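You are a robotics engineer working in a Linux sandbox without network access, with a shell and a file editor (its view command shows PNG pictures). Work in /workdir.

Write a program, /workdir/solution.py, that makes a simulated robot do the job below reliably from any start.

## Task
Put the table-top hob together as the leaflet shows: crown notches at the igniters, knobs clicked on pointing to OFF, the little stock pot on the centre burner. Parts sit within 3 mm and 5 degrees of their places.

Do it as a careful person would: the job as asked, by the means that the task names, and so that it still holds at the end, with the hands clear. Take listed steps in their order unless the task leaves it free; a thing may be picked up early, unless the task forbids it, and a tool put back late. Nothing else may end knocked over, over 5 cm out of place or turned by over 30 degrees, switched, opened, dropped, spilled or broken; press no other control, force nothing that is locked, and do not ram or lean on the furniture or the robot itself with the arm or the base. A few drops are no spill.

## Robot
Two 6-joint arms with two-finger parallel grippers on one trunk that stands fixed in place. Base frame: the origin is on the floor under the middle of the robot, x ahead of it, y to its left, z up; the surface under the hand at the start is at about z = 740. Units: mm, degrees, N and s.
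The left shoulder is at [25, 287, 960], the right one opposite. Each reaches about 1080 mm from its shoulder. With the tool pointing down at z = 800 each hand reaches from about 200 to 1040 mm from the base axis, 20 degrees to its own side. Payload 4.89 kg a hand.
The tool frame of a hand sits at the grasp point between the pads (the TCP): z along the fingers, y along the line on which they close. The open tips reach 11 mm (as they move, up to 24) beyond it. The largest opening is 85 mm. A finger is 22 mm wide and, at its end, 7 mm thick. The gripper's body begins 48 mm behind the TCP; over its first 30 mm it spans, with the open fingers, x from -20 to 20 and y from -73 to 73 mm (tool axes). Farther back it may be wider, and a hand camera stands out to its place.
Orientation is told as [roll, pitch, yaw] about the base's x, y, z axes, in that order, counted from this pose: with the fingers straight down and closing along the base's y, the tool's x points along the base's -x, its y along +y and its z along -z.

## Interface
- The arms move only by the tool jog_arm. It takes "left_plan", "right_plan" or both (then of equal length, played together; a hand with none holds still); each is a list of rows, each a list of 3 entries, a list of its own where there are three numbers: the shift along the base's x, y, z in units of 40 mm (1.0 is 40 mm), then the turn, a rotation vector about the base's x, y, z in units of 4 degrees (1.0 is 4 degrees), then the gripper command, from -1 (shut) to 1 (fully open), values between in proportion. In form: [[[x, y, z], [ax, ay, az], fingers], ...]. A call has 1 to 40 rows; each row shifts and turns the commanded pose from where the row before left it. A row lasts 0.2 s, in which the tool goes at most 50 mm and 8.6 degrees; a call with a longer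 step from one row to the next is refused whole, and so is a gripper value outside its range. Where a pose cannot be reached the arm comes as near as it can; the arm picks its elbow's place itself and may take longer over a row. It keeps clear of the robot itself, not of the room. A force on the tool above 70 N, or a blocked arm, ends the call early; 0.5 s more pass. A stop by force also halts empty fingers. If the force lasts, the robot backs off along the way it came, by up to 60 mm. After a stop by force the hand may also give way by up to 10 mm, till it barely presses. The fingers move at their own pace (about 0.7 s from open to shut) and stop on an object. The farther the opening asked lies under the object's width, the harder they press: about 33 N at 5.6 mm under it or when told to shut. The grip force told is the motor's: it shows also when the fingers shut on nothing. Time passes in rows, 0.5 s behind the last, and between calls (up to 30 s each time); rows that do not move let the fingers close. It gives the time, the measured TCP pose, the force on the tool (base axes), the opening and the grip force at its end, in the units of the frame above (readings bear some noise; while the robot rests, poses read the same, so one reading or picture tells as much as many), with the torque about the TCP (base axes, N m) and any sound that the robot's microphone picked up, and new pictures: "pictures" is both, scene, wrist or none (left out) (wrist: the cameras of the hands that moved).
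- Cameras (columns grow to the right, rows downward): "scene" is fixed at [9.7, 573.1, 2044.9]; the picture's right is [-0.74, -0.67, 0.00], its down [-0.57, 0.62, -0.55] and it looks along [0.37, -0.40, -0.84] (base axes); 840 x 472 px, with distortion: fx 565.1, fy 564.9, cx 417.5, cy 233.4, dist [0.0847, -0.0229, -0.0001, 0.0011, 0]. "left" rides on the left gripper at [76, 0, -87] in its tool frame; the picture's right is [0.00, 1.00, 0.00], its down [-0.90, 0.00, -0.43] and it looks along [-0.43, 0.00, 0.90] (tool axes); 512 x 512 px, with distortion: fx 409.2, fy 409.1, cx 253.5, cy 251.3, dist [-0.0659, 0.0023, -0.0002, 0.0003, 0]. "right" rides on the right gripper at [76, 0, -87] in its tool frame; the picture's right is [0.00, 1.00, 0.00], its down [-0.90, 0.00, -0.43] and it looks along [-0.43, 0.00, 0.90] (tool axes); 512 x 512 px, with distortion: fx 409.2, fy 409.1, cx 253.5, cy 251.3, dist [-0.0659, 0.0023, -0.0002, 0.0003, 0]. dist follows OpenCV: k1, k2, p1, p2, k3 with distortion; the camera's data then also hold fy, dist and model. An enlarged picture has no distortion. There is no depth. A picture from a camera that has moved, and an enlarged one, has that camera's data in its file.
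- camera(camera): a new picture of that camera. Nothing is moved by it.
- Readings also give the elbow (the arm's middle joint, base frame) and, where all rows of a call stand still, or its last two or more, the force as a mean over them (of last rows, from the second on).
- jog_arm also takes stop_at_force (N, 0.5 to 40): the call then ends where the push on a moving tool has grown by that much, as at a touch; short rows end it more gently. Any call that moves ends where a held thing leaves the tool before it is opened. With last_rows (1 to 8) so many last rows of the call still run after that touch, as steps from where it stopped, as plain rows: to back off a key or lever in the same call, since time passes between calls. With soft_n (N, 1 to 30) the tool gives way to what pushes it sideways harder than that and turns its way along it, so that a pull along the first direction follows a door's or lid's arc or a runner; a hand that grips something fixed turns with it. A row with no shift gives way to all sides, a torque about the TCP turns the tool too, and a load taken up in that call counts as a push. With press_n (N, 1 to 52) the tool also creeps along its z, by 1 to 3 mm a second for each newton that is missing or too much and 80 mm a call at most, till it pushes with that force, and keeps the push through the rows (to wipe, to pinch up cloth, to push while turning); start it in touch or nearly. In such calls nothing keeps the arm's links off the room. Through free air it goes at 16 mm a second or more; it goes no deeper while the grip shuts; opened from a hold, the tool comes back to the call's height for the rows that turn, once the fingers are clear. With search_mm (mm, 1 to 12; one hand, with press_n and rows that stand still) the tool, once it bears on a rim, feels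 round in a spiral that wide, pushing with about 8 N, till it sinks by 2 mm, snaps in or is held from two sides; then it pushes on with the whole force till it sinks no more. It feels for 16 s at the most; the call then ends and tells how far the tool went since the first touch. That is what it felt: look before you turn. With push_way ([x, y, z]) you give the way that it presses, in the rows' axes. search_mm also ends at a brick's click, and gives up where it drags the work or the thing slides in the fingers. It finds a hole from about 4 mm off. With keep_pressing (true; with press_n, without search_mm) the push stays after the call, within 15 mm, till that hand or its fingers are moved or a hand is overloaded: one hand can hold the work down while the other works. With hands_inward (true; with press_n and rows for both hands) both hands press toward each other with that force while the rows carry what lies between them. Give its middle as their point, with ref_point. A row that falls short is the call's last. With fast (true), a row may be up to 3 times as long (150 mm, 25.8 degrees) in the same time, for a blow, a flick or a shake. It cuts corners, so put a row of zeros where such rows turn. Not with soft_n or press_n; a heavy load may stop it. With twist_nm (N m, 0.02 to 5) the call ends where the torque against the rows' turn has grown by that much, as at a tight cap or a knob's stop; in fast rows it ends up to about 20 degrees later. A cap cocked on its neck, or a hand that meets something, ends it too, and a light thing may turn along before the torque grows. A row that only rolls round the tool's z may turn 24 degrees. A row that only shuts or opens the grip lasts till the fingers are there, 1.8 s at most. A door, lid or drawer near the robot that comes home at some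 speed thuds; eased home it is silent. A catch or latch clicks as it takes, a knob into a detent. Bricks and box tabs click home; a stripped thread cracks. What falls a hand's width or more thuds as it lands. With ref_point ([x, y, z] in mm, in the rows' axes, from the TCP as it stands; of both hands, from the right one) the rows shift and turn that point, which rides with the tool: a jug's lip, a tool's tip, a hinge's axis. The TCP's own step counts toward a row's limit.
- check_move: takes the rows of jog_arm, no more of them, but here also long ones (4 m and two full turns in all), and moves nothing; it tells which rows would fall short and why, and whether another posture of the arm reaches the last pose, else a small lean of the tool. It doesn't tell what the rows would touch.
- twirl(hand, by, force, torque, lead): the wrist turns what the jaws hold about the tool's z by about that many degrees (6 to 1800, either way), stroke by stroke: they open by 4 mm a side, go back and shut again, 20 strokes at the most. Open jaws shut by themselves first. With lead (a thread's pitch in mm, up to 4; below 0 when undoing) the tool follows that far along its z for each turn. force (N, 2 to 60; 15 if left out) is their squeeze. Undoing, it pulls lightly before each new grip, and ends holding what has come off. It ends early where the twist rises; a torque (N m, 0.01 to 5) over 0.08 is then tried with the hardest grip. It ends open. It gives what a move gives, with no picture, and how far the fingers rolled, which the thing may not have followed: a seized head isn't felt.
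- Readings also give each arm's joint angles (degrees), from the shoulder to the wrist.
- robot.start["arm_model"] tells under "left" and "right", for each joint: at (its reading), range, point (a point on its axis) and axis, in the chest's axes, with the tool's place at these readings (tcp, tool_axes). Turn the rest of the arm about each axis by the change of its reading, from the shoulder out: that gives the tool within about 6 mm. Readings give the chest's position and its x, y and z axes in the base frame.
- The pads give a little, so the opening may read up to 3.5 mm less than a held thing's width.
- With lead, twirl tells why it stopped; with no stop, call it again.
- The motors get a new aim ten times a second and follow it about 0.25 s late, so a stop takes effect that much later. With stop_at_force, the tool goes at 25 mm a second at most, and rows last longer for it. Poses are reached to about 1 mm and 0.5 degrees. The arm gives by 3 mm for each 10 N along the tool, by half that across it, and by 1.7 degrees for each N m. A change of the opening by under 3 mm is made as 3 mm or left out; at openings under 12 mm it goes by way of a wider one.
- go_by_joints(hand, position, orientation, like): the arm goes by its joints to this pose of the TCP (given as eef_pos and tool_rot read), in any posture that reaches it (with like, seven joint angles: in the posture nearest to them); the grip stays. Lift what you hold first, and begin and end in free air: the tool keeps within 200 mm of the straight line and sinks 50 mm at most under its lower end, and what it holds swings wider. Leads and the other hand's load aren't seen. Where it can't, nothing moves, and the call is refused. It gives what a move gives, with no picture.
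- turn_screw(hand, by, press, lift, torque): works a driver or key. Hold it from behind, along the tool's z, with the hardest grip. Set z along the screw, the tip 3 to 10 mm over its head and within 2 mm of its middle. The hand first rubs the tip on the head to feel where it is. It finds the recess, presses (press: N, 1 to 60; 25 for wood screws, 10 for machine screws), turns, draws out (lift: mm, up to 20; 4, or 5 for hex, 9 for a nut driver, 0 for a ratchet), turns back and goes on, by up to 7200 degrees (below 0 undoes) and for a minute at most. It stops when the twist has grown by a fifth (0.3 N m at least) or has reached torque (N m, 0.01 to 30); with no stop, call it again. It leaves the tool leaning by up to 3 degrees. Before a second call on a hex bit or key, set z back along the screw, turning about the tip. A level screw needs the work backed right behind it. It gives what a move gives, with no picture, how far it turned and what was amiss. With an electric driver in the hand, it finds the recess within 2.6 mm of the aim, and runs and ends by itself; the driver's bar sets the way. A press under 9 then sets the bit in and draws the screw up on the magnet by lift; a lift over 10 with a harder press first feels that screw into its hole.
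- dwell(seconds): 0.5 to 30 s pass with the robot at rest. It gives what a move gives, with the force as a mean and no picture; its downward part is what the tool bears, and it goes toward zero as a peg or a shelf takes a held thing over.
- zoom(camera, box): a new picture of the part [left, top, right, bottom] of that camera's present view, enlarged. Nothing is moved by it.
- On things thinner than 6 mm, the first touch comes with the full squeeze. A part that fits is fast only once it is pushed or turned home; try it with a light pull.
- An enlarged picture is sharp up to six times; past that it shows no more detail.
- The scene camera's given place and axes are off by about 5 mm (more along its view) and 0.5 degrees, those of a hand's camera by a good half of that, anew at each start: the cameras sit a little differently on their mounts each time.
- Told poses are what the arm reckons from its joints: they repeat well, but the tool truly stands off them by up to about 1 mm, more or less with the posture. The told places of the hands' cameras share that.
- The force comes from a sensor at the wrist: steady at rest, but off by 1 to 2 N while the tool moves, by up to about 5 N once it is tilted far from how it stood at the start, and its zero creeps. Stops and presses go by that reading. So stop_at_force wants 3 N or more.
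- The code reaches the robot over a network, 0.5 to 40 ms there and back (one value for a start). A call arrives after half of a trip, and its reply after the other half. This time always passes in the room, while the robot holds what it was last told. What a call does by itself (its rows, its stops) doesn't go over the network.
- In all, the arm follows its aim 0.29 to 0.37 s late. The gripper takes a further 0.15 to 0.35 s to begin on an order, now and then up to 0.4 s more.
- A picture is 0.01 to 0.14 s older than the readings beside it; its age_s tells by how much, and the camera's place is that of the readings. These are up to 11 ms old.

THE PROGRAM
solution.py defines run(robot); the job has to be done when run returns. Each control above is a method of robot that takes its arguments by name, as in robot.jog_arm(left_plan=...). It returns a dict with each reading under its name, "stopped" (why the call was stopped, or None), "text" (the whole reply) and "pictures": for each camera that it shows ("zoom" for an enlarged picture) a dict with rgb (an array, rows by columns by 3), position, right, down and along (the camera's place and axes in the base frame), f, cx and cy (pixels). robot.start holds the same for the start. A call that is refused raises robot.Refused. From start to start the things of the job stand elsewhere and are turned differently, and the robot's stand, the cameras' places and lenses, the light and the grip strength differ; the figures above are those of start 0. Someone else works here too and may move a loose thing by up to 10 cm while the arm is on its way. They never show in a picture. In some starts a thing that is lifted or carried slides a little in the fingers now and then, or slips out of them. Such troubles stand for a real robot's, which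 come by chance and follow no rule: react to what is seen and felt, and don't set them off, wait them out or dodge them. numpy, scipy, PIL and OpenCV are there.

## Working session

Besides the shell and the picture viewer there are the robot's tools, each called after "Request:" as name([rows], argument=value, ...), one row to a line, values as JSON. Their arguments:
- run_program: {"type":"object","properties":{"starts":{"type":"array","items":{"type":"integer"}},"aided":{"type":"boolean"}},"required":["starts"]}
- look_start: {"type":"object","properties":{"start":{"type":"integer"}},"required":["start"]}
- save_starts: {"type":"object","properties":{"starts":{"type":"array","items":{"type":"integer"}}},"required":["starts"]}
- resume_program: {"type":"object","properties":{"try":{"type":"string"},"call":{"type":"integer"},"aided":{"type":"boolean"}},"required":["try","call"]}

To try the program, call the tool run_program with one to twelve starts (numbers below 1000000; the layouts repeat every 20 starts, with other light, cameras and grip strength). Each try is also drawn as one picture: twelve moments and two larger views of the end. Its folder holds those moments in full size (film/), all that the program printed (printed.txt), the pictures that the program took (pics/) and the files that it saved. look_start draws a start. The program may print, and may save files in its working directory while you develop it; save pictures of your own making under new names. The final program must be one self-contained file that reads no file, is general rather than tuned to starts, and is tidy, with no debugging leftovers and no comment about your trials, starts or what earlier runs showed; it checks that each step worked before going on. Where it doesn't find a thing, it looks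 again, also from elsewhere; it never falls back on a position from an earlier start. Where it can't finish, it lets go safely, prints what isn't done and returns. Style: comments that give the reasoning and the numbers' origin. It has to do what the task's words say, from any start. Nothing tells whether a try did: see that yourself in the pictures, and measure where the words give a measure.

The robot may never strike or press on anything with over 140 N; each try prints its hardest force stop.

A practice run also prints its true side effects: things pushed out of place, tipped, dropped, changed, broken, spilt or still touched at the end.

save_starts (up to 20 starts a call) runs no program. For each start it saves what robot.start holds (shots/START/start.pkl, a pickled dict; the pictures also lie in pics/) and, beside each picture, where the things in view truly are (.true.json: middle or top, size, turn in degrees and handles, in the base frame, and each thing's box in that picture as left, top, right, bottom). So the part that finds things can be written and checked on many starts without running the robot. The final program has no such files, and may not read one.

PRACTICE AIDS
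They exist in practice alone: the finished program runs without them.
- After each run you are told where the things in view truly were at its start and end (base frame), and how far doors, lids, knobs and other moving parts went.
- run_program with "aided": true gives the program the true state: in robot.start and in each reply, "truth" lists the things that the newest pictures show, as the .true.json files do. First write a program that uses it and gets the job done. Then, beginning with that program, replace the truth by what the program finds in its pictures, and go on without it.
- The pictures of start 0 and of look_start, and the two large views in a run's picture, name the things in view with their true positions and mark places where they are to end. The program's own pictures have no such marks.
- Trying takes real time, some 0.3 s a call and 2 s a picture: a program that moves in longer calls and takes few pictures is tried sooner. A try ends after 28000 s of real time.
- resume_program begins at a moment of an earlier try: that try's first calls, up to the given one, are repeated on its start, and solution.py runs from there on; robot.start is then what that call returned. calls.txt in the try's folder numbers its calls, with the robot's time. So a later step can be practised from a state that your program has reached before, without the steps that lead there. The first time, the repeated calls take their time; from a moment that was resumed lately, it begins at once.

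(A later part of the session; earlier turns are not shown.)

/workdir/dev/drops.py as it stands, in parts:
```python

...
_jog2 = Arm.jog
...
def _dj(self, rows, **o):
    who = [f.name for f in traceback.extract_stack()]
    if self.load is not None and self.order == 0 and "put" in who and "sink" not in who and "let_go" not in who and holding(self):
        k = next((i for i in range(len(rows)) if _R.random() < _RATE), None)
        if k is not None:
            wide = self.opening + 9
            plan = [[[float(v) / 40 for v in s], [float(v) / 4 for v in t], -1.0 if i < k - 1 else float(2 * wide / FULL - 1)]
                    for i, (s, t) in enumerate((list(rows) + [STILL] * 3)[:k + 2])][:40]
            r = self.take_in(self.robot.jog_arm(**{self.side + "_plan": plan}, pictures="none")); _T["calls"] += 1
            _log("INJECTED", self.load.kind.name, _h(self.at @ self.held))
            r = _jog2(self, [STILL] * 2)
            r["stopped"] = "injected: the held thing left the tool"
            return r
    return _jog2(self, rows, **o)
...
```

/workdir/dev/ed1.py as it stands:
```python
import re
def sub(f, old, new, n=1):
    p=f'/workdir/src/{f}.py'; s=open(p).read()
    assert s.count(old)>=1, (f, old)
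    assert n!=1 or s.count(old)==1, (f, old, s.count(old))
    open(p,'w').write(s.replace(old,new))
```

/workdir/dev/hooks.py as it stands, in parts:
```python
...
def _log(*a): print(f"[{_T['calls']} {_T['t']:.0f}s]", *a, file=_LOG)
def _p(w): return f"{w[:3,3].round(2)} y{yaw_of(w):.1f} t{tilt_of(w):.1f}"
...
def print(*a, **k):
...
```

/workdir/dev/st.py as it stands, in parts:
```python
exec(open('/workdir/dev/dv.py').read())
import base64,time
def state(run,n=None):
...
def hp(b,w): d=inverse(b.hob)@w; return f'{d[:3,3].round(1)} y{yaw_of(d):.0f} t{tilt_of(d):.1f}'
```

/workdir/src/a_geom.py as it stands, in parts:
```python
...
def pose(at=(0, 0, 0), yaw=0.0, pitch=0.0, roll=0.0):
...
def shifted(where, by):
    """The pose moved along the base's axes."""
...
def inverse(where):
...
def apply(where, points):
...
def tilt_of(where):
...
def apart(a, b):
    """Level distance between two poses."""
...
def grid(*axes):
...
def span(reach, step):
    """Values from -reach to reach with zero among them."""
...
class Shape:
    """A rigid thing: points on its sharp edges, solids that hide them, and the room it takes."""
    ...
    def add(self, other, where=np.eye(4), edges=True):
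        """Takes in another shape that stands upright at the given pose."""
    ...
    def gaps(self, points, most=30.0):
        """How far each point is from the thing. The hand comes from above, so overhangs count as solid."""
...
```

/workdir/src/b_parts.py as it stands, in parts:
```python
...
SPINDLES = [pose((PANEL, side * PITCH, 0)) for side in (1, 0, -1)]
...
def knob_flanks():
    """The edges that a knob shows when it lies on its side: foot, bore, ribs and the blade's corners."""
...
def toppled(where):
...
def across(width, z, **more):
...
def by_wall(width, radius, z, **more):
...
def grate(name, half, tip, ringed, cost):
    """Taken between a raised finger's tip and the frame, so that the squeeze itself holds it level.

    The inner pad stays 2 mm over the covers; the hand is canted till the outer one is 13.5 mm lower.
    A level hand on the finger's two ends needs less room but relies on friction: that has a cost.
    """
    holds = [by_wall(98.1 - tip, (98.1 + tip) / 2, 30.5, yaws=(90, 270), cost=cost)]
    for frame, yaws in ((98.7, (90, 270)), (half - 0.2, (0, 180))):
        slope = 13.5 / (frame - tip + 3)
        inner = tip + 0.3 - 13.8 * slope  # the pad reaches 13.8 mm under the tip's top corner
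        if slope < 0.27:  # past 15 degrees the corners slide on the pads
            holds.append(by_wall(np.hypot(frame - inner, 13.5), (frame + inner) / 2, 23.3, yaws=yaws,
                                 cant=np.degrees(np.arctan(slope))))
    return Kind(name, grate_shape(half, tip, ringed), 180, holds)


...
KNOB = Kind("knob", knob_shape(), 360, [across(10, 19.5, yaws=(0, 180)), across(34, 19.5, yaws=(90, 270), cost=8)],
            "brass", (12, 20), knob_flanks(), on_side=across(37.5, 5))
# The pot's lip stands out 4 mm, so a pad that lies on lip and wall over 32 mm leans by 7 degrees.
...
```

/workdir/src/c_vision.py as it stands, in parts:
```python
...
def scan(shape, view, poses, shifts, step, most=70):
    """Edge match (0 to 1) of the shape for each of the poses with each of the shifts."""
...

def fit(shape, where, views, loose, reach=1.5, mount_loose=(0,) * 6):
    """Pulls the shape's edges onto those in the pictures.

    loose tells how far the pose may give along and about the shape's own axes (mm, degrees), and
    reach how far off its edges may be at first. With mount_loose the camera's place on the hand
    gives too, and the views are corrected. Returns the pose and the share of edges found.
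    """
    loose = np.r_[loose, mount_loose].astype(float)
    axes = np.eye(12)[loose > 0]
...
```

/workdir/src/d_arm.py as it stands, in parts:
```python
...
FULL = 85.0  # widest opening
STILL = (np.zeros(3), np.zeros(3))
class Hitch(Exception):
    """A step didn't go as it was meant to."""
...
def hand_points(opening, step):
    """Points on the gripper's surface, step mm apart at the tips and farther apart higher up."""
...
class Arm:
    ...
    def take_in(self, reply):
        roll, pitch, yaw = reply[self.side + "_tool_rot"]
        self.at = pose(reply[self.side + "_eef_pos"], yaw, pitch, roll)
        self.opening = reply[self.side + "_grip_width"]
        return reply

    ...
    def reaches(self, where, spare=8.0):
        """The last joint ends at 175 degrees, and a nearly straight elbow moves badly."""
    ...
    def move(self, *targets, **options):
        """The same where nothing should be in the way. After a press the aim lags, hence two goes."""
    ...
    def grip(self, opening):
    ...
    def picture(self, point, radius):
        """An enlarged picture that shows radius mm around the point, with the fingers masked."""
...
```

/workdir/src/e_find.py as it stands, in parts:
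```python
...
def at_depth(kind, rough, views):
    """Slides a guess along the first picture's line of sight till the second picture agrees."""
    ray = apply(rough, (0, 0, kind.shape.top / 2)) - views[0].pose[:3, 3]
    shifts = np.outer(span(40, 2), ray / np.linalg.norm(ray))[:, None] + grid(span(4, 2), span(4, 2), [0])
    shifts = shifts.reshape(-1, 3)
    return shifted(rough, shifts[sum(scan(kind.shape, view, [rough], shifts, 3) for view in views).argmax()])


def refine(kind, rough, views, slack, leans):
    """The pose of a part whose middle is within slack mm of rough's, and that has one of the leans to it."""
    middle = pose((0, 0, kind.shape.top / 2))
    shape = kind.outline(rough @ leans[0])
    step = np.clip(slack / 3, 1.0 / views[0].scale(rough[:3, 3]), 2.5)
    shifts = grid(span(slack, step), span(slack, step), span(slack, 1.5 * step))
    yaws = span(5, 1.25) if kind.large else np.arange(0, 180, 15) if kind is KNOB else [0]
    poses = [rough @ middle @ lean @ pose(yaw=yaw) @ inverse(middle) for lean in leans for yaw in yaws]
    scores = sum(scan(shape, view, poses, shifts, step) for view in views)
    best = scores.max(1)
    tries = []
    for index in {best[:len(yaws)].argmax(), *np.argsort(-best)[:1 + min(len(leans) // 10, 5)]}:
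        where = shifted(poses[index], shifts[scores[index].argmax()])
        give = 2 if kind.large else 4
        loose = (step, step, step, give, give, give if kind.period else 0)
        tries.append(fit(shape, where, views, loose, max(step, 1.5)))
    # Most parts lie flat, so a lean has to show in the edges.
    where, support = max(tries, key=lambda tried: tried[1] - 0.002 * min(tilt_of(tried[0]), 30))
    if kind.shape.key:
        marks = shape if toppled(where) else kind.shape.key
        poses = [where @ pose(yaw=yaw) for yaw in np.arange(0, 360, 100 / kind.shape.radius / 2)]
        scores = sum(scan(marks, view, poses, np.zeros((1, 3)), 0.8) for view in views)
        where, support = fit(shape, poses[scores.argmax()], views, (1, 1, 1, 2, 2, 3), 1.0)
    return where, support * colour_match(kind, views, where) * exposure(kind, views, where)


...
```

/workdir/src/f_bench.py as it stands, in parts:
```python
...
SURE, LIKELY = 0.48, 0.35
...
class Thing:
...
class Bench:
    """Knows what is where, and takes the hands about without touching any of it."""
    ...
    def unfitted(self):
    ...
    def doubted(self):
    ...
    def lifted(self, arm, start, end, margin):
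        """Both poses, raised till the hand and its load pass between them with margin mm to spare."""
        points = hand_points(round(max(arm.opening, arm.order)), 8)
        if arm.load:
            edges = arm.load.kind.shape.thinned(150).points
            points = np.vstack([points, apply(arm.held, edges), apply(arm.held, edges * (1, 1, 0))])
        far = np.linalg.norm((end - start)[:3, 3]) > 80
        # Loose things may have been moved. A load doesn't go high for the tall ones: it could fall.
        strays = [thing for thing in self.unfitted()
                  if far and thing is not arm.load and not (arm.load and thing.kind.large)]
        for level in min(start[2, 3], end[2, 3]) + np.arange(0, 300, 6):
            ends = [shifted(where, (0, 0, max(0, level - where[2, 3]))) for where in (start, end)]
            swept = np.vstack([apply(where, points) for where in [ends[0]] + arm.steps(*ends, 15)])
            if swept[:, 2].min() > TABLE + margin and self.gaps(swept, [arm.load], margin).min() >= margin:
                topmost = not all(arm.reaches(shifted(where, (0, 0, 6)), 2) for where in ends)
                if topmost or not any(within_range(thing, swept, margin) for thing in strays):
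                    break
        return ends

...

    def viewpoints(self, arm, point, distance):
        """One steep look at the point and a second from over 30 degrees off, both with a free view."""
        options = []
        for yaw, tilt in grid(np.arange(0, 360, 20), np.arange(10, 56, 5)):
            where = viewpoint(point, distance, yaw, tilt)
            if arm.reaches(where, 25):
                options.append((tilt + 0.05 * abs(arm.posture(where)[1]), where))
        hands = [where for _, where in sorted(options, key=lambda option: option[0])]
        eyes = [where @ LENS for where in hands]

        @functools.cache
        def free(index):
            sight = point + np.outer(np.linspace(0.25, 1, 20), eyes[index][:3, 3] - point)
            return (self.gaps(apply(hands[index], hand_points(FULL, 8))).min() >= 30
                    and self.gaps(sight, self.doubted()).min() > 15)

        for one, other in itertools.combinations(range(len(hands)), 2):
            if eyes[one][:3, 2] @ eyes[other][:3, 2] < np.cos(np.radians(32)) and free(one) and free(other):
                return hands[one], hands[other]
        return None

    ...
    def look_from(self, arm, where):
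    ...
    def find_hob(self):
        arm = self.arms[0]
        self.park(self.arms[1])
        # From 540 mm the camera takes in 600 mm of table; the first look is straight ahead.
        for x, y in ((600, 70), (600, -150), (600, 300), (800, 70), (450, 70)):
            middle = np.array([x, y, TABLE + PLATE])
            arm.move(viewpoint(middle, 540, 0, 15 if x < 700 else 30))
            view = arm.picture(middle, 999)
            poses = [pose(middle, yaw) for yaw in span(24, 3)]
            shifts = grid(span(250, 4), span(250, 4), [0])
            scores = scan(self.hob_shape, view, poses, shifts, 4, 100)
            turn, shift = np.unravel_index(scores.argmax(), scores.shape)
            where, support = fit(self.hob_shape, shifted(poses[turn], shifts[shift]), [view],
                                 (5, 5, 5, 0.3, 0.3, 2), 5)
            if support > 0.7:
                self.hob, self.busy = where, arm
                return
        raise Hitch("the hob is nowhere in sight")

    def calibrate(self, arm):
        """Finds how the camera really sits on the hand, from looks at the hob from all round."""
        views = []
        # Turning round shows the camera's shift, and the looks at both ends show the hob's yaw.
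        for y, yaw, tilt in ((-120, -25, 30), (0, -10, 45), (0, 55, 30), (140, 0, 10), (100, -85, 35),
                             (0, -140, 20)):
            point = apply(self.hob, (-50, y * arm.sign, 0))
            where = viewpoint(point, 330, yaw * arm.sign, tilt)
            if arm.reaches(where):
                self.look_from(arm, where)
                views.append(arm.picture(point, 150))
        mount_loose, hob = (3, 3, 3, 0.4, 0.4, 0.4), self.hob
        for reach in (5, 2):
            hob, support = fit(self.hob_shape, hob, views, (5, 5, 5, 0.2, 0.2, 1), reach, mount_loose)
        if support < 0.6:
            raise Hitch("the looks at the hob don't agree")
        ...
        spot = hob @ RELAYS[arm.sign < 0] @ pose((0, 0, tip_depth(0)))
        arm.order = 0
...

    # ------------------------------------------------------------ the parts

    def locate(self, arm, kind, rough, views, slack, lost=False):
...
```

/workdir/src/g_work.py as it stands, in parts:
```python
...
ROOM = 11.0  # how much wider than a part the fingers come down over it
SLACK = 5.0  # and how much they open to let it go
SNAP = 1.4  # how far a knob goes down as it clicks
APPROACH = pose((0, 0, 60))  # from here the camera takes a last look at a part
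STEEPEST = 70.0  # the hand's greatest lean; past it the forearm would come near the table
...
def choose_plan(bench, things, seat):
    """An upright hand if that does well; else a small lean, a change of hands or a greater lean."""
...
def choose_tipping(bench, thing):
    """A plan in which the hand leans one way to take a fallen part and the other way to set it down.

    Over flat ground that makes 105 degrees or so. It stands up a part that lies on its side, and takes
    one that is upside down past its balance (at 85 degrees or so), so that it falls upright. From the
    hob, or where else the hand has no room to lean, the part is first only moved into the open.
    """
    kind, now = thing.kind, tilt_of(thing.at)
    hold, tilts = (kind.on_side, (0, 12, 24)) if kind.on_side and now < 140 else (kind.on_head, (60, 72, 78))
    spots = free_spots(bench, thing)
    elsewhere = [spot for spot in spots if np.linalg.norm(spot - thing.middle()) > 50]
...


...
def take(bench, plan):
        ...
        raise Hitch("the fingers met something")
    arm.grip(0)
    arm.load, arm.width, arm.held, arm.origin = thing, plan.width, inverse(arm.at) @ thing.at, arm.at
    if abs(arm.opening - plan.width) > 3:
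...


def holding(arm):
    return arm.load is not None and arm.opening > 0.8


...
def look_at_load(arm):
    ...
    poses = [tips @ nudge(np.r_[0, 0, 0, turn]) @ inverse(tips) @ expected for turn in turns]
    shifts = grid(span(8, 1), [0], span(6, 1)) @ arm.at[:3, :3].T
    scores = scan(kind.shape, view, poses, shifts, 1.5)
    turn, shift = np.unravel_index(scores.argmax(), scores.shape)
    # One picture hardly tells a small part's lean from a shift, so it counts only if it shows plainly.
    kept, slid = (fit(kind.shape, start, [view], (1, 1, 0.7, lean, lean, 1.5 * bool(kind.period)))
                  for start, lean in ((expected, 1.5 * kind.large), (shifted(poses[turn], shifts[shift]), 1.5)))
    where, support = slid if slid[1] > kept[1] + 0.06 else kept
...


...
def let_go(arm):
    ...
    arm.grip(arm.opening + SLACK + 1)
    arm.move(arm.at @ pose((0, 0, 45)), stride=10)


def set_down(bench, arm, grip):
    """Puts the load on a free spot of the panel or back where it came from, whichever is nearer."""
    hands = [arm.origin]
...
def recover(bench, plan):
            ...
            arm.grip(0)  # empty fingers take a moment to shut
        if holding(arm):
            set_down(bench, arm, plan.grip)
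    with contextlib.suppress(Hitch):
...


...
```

View /tmp/k.png

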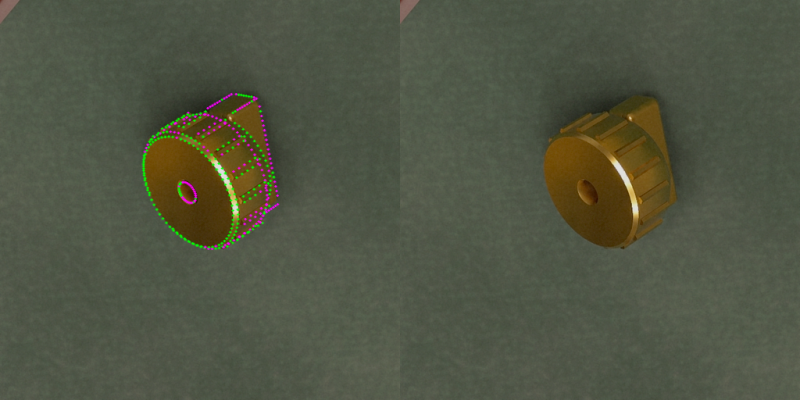

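```bash
cd /workdir && python3 - <<'E'
import sys; sys.path.insert(0,'/workdir/dev')
from ed1 import sub
# grates: level holds on both axes
sub('b_parts', '''    holds = [by_wall(98.1 - tip, (98.1 + tip) / 2, 30.5, yaws=(90, 270), cost=cost)]
    for frame, yaws in ((98.7, (90, 270)), (half - 0.2, (0, 180))):
''', '''    holds = []
    for frame, yaws in ((98.7, (90, 270)), (half - 0.2, (0, 180))):
        post = frame - 0.6
        holds.append(by_wall(post - tip, (post + tip) / 2, 30.5, yaws=yaws, cost=cost))
''')
# knobs
sub('b_parts', '''"brass", (12, 20), knob_flanks(), on_side=across(37.5, 5))''', '''"brass", (12, 20), knob_flanks(), across(36.2, 5), across(36.2, 5))''')
sub('g_work', '''    hold, tilts = (kind.on_side, (0, 12, 24)) if kind.on_side and now < 140 else (kind.on_head, (60, 72, 78))
''', '''    sideways = kind.on_side and now < 145  # a knob rests on its blade's edge at 137 degrees
    hold, tilts = (kind.on_side, (0, 12, 24, 36, 44)) if sideways else (kind.on_head, (60, 72, 78))
''')
sub('g_work', '''    Over flat ground that makes 105 degrees or so. It stands up a part that lies on its side, and takes
    one that is upside down past its balance (at 85 degrees or so), so that it falls upright. From the
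    hob, or where else the hand has no room to lean, the part is first only moved into the open.
''', '''    Over flat ground that makes 105 degrees or so, which takes the part past its balance (55 degrees for
    a knob, 85 for a flat part), so that it falls upright. From the hob, or where else the hand has no
    room to lean, the part is first only moved into the open.
''')
# squeeze
sub('g_work', '''SLACK = 5.0  # and how much they open to let it go
''', '''SLACK = 5.0  # and how much they open to let it go
SQUEEZE = 10.0  # 5.6 mm give the full force; fingers that went on shutting after a slip could shove the hob
''')
sub('g_work', '''    arm.grip(0)
    arm.load,''', '''    arm.grip(max(plan.width - SQUEEZE, 0))
    arm.load,''')
sub('g_work', '''    return arm.load is not None and arm.opening > 0.8
''', '''    """The motor's force also shows when the fingers are shut on nothing."""
    return arm.load is not None and arm.force > 5 and arm.opening > 0.8
''')
sub('g_work', '''        if arm.load:
            arm.grip(0)  # empty fingers take a moment to shut
        if holding(arm):
            set_down''', '''        if holding(arm):
            set_down''')
sub('g_work', '''            arm.move(arm.at @ pose((0, 0, 45)), stride=10)


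def fault''', '''            arm.move(arm.at @ pose((0, 0, 45)), stride=10)
        bench.follow_hob(arm)


def fault''')
sub('d_arm', '''        self.opening = reply[self.side + "_grip_width"]
''', '''        self.opening, self.force = reply[self.side + "_grip_width"], reply[self.side + "_grip_force"]
''')
# the hob
sub('f_bench', '''            poses = [pose(middle, yaw) for yaw in span(24, 3)]
            shifts = grid(span(250, 4), span(250, 4), [0])
            scores = scan(self.hob_shape, view, poses, shifts, 4, 100)
            turn, shift = np.unravel_index(scores.argmax(), scores.shape)
            where, support = fit(self.hob_shape, shifted(poses[turn], shifts[shift]), [view],
                                 (5, 5, 5, 0.3, 0.3, 2), 5)
''', '''            rough = best_match(self.hob_shape, [view], [pose(middle, yaw) for yaw in span(24, 3)],
                               grid(span(250, 4), span(250, 4), [0]), 4, 100)
            where, support = fit(self.hob_shape, rough, [view], (5, 5, 5, 0.3, 0.3, 2), 5)
''')
sub('f_bench', '''    def calibrate(self, arm):
        """Finds how the camera really sits on the hand, from looks at the hob from all round."""
        views = []
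        # Turning round shows the camera's shift, and the looks at both ends show the hob's yaw.
''', '''    def look_round_hob(self, arm):
        """Turning round shows the camera's shift, and the looks at both ends show the hob's yaw."""
        views = []
''')
sub('f_bench', '''            if arm.reaches(where):
                self.look_from(arm, where)
                views.append(arm.picture(point, 150))
        mount_loose,''', '''            if arm.reaches(where) and self.clear(where):
                self.look_from(arm, where)
                views.append(arm.picture(point, 150))
        if len(views) < 2:
            raise Hitch("the hob is out of reach")
        return views

    def calibrate(self, arm):
        """Finds how the camera really sits on the hand."""
        views = self.look_round_hob(arm)
        mount_loose,''')
sub('f_bench', '''    # ------------------------------------------------------------ the parts
''', '''    def follow_hob(self, arm):
        """The hob slides at about 25 N, so a mishap may have moved it, with all that is on it."""
        shape = Shape().add(self.hob_shape)
        for seat in self.seats:
            if seat.thing:
                shape.add(seat.kind.shape, seat.at, edges=False)
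        views = self.look_round_hob(arm)
        rough = best_match(shape, views, [arm.hob @ pose(yaw=yaw) for yaw in span(4, 0.5)],
                           grid(span(30, 2), span(30, 2), [0]), 2, 200)
        where, support = fit(shape, rough, views, (2, 2, 0, 0, 0, 1), 2)
        change = where @ inverse(arm.hob)
        if support > SURE and max(apart(where @ end, arm.hob @ end) for end in SPINDLES) > 1:
            for owner in [self] + self.arms + self.things:
                owner.hob = change @ owner.hob
            for thing in filter(Thing.on_hob, self.things):
                thing.at = change @ thing.at

    # ------------------------------------------------------------ the parts
''')
sub('f_bench', '''            return (self.gaps(apply(hands[index], hand_points(FULL, 8))).min() >= 30
                    and self.gaps(sight, self.doubted()).min() > 15)
''', '''            return self.clear(hands[index]) and self.gaps(sight, self.doubted()).min() > 15
''')
sub('f_bench', '''    def viewpoints(self, arm, point, distance):
''', '''    def clear(self, hand):
        return self.gaps(apply(hand, hand_points(FULL, 8))).min() >= 30

    def viewpoints(self, arm, point, distance):
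''')
sub('c_vision', '''def fit(shape, where, views,''', '''def best_match(shape, views, poses, shifts, step, most=70):
    scores = sum(scan(shape, view, poses, shifts, step, most) for view in views)
    turn, shift = np.unravel_index(scores.argmax(), scores.shape)
    return shifted(poses[turn], shifts[shift])


def fit(shape, where, views,''')
sub('g_work', '''    shifts = grid(span(8, 1), [0], span(6, 1)) @ arm.at[:3, :3].T
    scores = scan(kind.shape, view, poses, shifts, 1.5)
    turn, shift = np.unravel_index(scores.argmax(), scores.shape)
''', '''    rough = best_match(kind.shape, [view], poses, grid(span(8, 1), [0], span(6, 1)) @ arm.at[:3, :3].T, 1.5)
''')
sub('g_work', '''(shifted(poses[turn], shifts[shift]), 1.5)))''', '''(rough, 1.5)))''')
sub('e_find', '''    shifts = shifts.reshape(-1, 3)
    return shifted(rough, shifts[sum(scan(kind.shape, view, [rough], shifts, 3) for view in views).argmax()])
''', '''    return best_match(kind.shape, views, [rough], shifts.reshape(-1, 3), 3)
''')
sub('e_find', '''        scores = sum(scan(marks, view, poses, np.zeros((1, 3)), 0.8) for view in views)
        where, support = fit(shape, poses[scores.argmax()], views, (1, 1, 1, 2, 2, 3), 1.0)
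''', '''        where = best_match(marks, views, poses, np.zeros((1, 3)), 0.8)
        where, support = fit(shape, where, views, (1, 1, 1, 2, 2, 3), 1.0)
''')
s=open('dev/drops.py').read()
s=s.replace("self.order == 0 and ","").replace("-1.0 if i < k - 1","float(2 * self.order / FULL - 1) if i < k - 1").replace("r = _jog2(self, [STILL] * 2)","r = _jog2(self, [STILL] * 2)")
open('dev/drops.py','w').write(s)
E
cat > /tmp/cov.py <<'E'
exec(open('/workdir/dev/st.py').read())
import sys
for run,n in (('031_start127',427),('031_start132',513)):
    b=state(run,n); seat=next(s for s in b.seats if not s.thing); t=[t for t in b.unfitted() if t.kind is seat.kind][0]; t.doubted=False
    p=choose_plan(b,[t],seat); print(run,seat.name,hp(b,t.at),p and (p.arm.side,p.grip[:3,3].round(),tilt_of(p.grip).round(),round(p.merit,1)))
    for x in (213,225,240,265):
        row=[]
        for y,yaw in ((-150,0),(20,0),(20,8),(190,0),(20,30),(20,90)):
            t.at=b.hob@pose((x,y,-54),yaw)
            if b.gaps(apply(t.at,t.kind.shape.points),[t]).min()<0: row.append('  -  '); continue
            p=choose_plan(b,[t],seat); row.append('NONE ' if p is None else f'{p.merit:5.1f}')
        print(x,row)
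b=state('031_start120',671); t=[t for t in b.things if t.kind is KNOB and toppled(t.at)][0]
p=choose_tipping(b,t); print(p.arm.side,tilt_of(t.at@p.grip),tilt_of(p.seat.at),tilt_of(p.seat.at@p.grip),p.merit)
E
OMP_NUM_THREADS=1 python3 /tmp/cov.py
```

```text
031_start127 right grate [234.   22.8 -54.3] y0 t0.1 ('right', array([  0., -52.,  54.]), np.float64(0.0), np.float64(16.8))
213 [' 16.9', ' 16.8', '  -  ', ' 16.4', '  -  ', ' 17.9']
225 [' 16.9', ' 16.8', ' 16.8', ' 16.4', '  -  ', ' 17.9']
240 [' 16.9', ' 16.8', ' 16.8', ' 16.4', ' 14.7', ' 18.0']
265 [' 18.2', ' 18.3', '  -  ', ' 16.4', '  -  ', ' 18.0']
031_start132 right grate [236.   21.7 -52.7] y0 t0.1 ('left', array([ 0., 52., 54.]), np.float64(0.0), np.float64(13.3))
213 [' 14.1', ' 16.6', '  -  ', ' 16.7', '  -  ', ' 18.2']
225 [' 14.1', ' 16.6', ' 13.1', ' 16.7', '  -  ', ' 18.2']
240 [' 15.5', ' 13.3', ' 13.1', ' 16.7', ' 13.4', ' 18.2']
265 [' 18.5', ' 15.6', '  -  ', ' 18.2', '  -  ', ' 18.2']
right 49.19604961429443 44.031912575198604 43.96809629896314 -7.144597387750707
```

```bash
cd /workdir && cat dev/resume.py dev/mkr.sh dev/one.py; cat >> dev/hooks.py <<'E'
_fh = Bench.follow_hob
def _f(self, arm):
    old = arm.hob; _fh(self, arm); _log("FOLLOW", arm.side, _p(inverse(old) @ arm.hob))
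Bench.follow_hob = _f
E
ls runs/031_start125/state | sort -n | tr '\n' ' '; grep -c . runs/031_start125/calls.txt; sed -n '374,378p' runs/031_start125/calls.txt | cut -c1-120
```

```text
# ======== resume harness
import base64
class _Proxy:
    def __init__(self, robot, start): self._r, self.start = robot, start
    def __getattr__(self, k): return getattr(self._r, k)
def _restore(robot):
    S = pickle.loads(base64.b64decode(_STATE))
    start = dict(robot.start if "left_eef_pos" in robot.start else robot.dwell(seconds=0.5)); start.update(S["start"])
    for p in start["pictures"].values(): p["rgb"] = np.zeros((512, 512, 3))
    b = Bench(_Proxy(robot, start)); b.hob = S["hob"]; b.mishaps = [(b.arms[m[0] == "right"], m[1]) for m in S["mishaps"] if isinstance(m, tuple)]
    for a, (m, h, o) in zip(b.arms, S["arms"]): a.mount, a.hob, a.order = m, h, o
    for a, g in zip(b.arms, S.get('gains', [])): a.gains = g
    K = {s.kind.name: s.kind for s in b.seats}
    for n, at, s, d in S["things"]:
        b.things.append(Thing(K[n], at, s, b.hob)); b.things[-1].doubted = d
    for t in [b.things[i] for i in S["seats"] if i is not None]:
        min((s for s in b.seats if s.kind is t.kind), key=lambda s: apart(b.hob @ s.at, t.at)).thing = t
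    b.trays = [Shape().slab(c, TABLE + TRAY + 1) for c in S["trays"]]
    b.busy = {a.side: a for a in b.arms}.get(S["busy"])
    return b
def _go(b):
    b.find_hob = lambda: None; b.calibrate = lambda arm: None
    assemble(b); b.park(b.busy or b.arms[0])
def run(robot):
    try: _go(_restore(robot))
    except Exception:
        _log(traceback.format_exc()); raise
#!/bin/sh
# dev/mkr.sh state.pkl [extra]
cd /workdir; cat src/*.py dev/hooks.py dev/resume.py $2 > solution.py; echo "_STATE = '$(base64 -w0 $1)'" >> solution.py

class _Stop(Exception): pass
_bring2 = bring
def bring(bench, seat):
    _bring2(bench, seat)
    if seat.thing: raise _Stop
def _go(b):
    b.find_hob = lambda: None; b.calibrate = lambda arm: None
    try: assemble(b)
    except _Stop: pass
    except Hitch as h: print(h)
    b.park(b.busy or b.arms[0])
36.pkl 159.pkl 182.pkl 203.pkl 225.pkl 247.pkl 269.pkl 282.pkl 291.pkl 312.pkl 333.pkl 355.pkl 375.pkl 384.pkl 404.pkl 414.pkl 452.pkl 461.pkl 481.pkl 491.pkl 530.pkl 540.pkl 578.pkl 587.pkl 625.pkl 634.pkl 673.pkl 683.pkl 721.pkl 730.pkl 750
374 667.1 s jog_arm
375 668.2 s jog_arm
376 671.1 s jog_arm
377 671.1 s zoom
378 676.7 s zoom
```

```bash
cd /workdir && ls && wc -l src/*.py && cat dev/mk.sh dev/mkr.sh dev/one.py
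```

```text
all_truth.txt
bak
dev
pics
runs
shots
solution.py
src
start0
  205 src/a_geom.py
  321 src/b_parts.py
  186 src/c_vision.py
  189 src/d_arm.py
  125 src/e_find.py
  376 src/f_bench.py
  419 src/g_work.py
 1821 total
cd /workdir && cat src/*.py dev/hooks.py $@ > solution.py && python -c "import ast;ast.parse(open('solution.py').read())" && date
#!/bin/sh
# dev/mkr.sh state.pkl [extra]
cd /workdir; cat src/*.py dev/hooks.py dev/resume.py $2 > solution.py; echo "_STATE = '$(base64 -w0 $1)'" >> solution.py

class _Stop(Exception): pass
_bring2 = bring
def bring(bench, seat):
    _bring2(bench, seat)
    if seat.thing: raise _Stop
def _go(b):
    b.find_hob = lambda: None; b.calibrate = lambda arm: None
    try: assemble(b)
    except _Stop: pass
    except Hitch as h: print(h)
    b.park(b.busy or b.arms[0])
```

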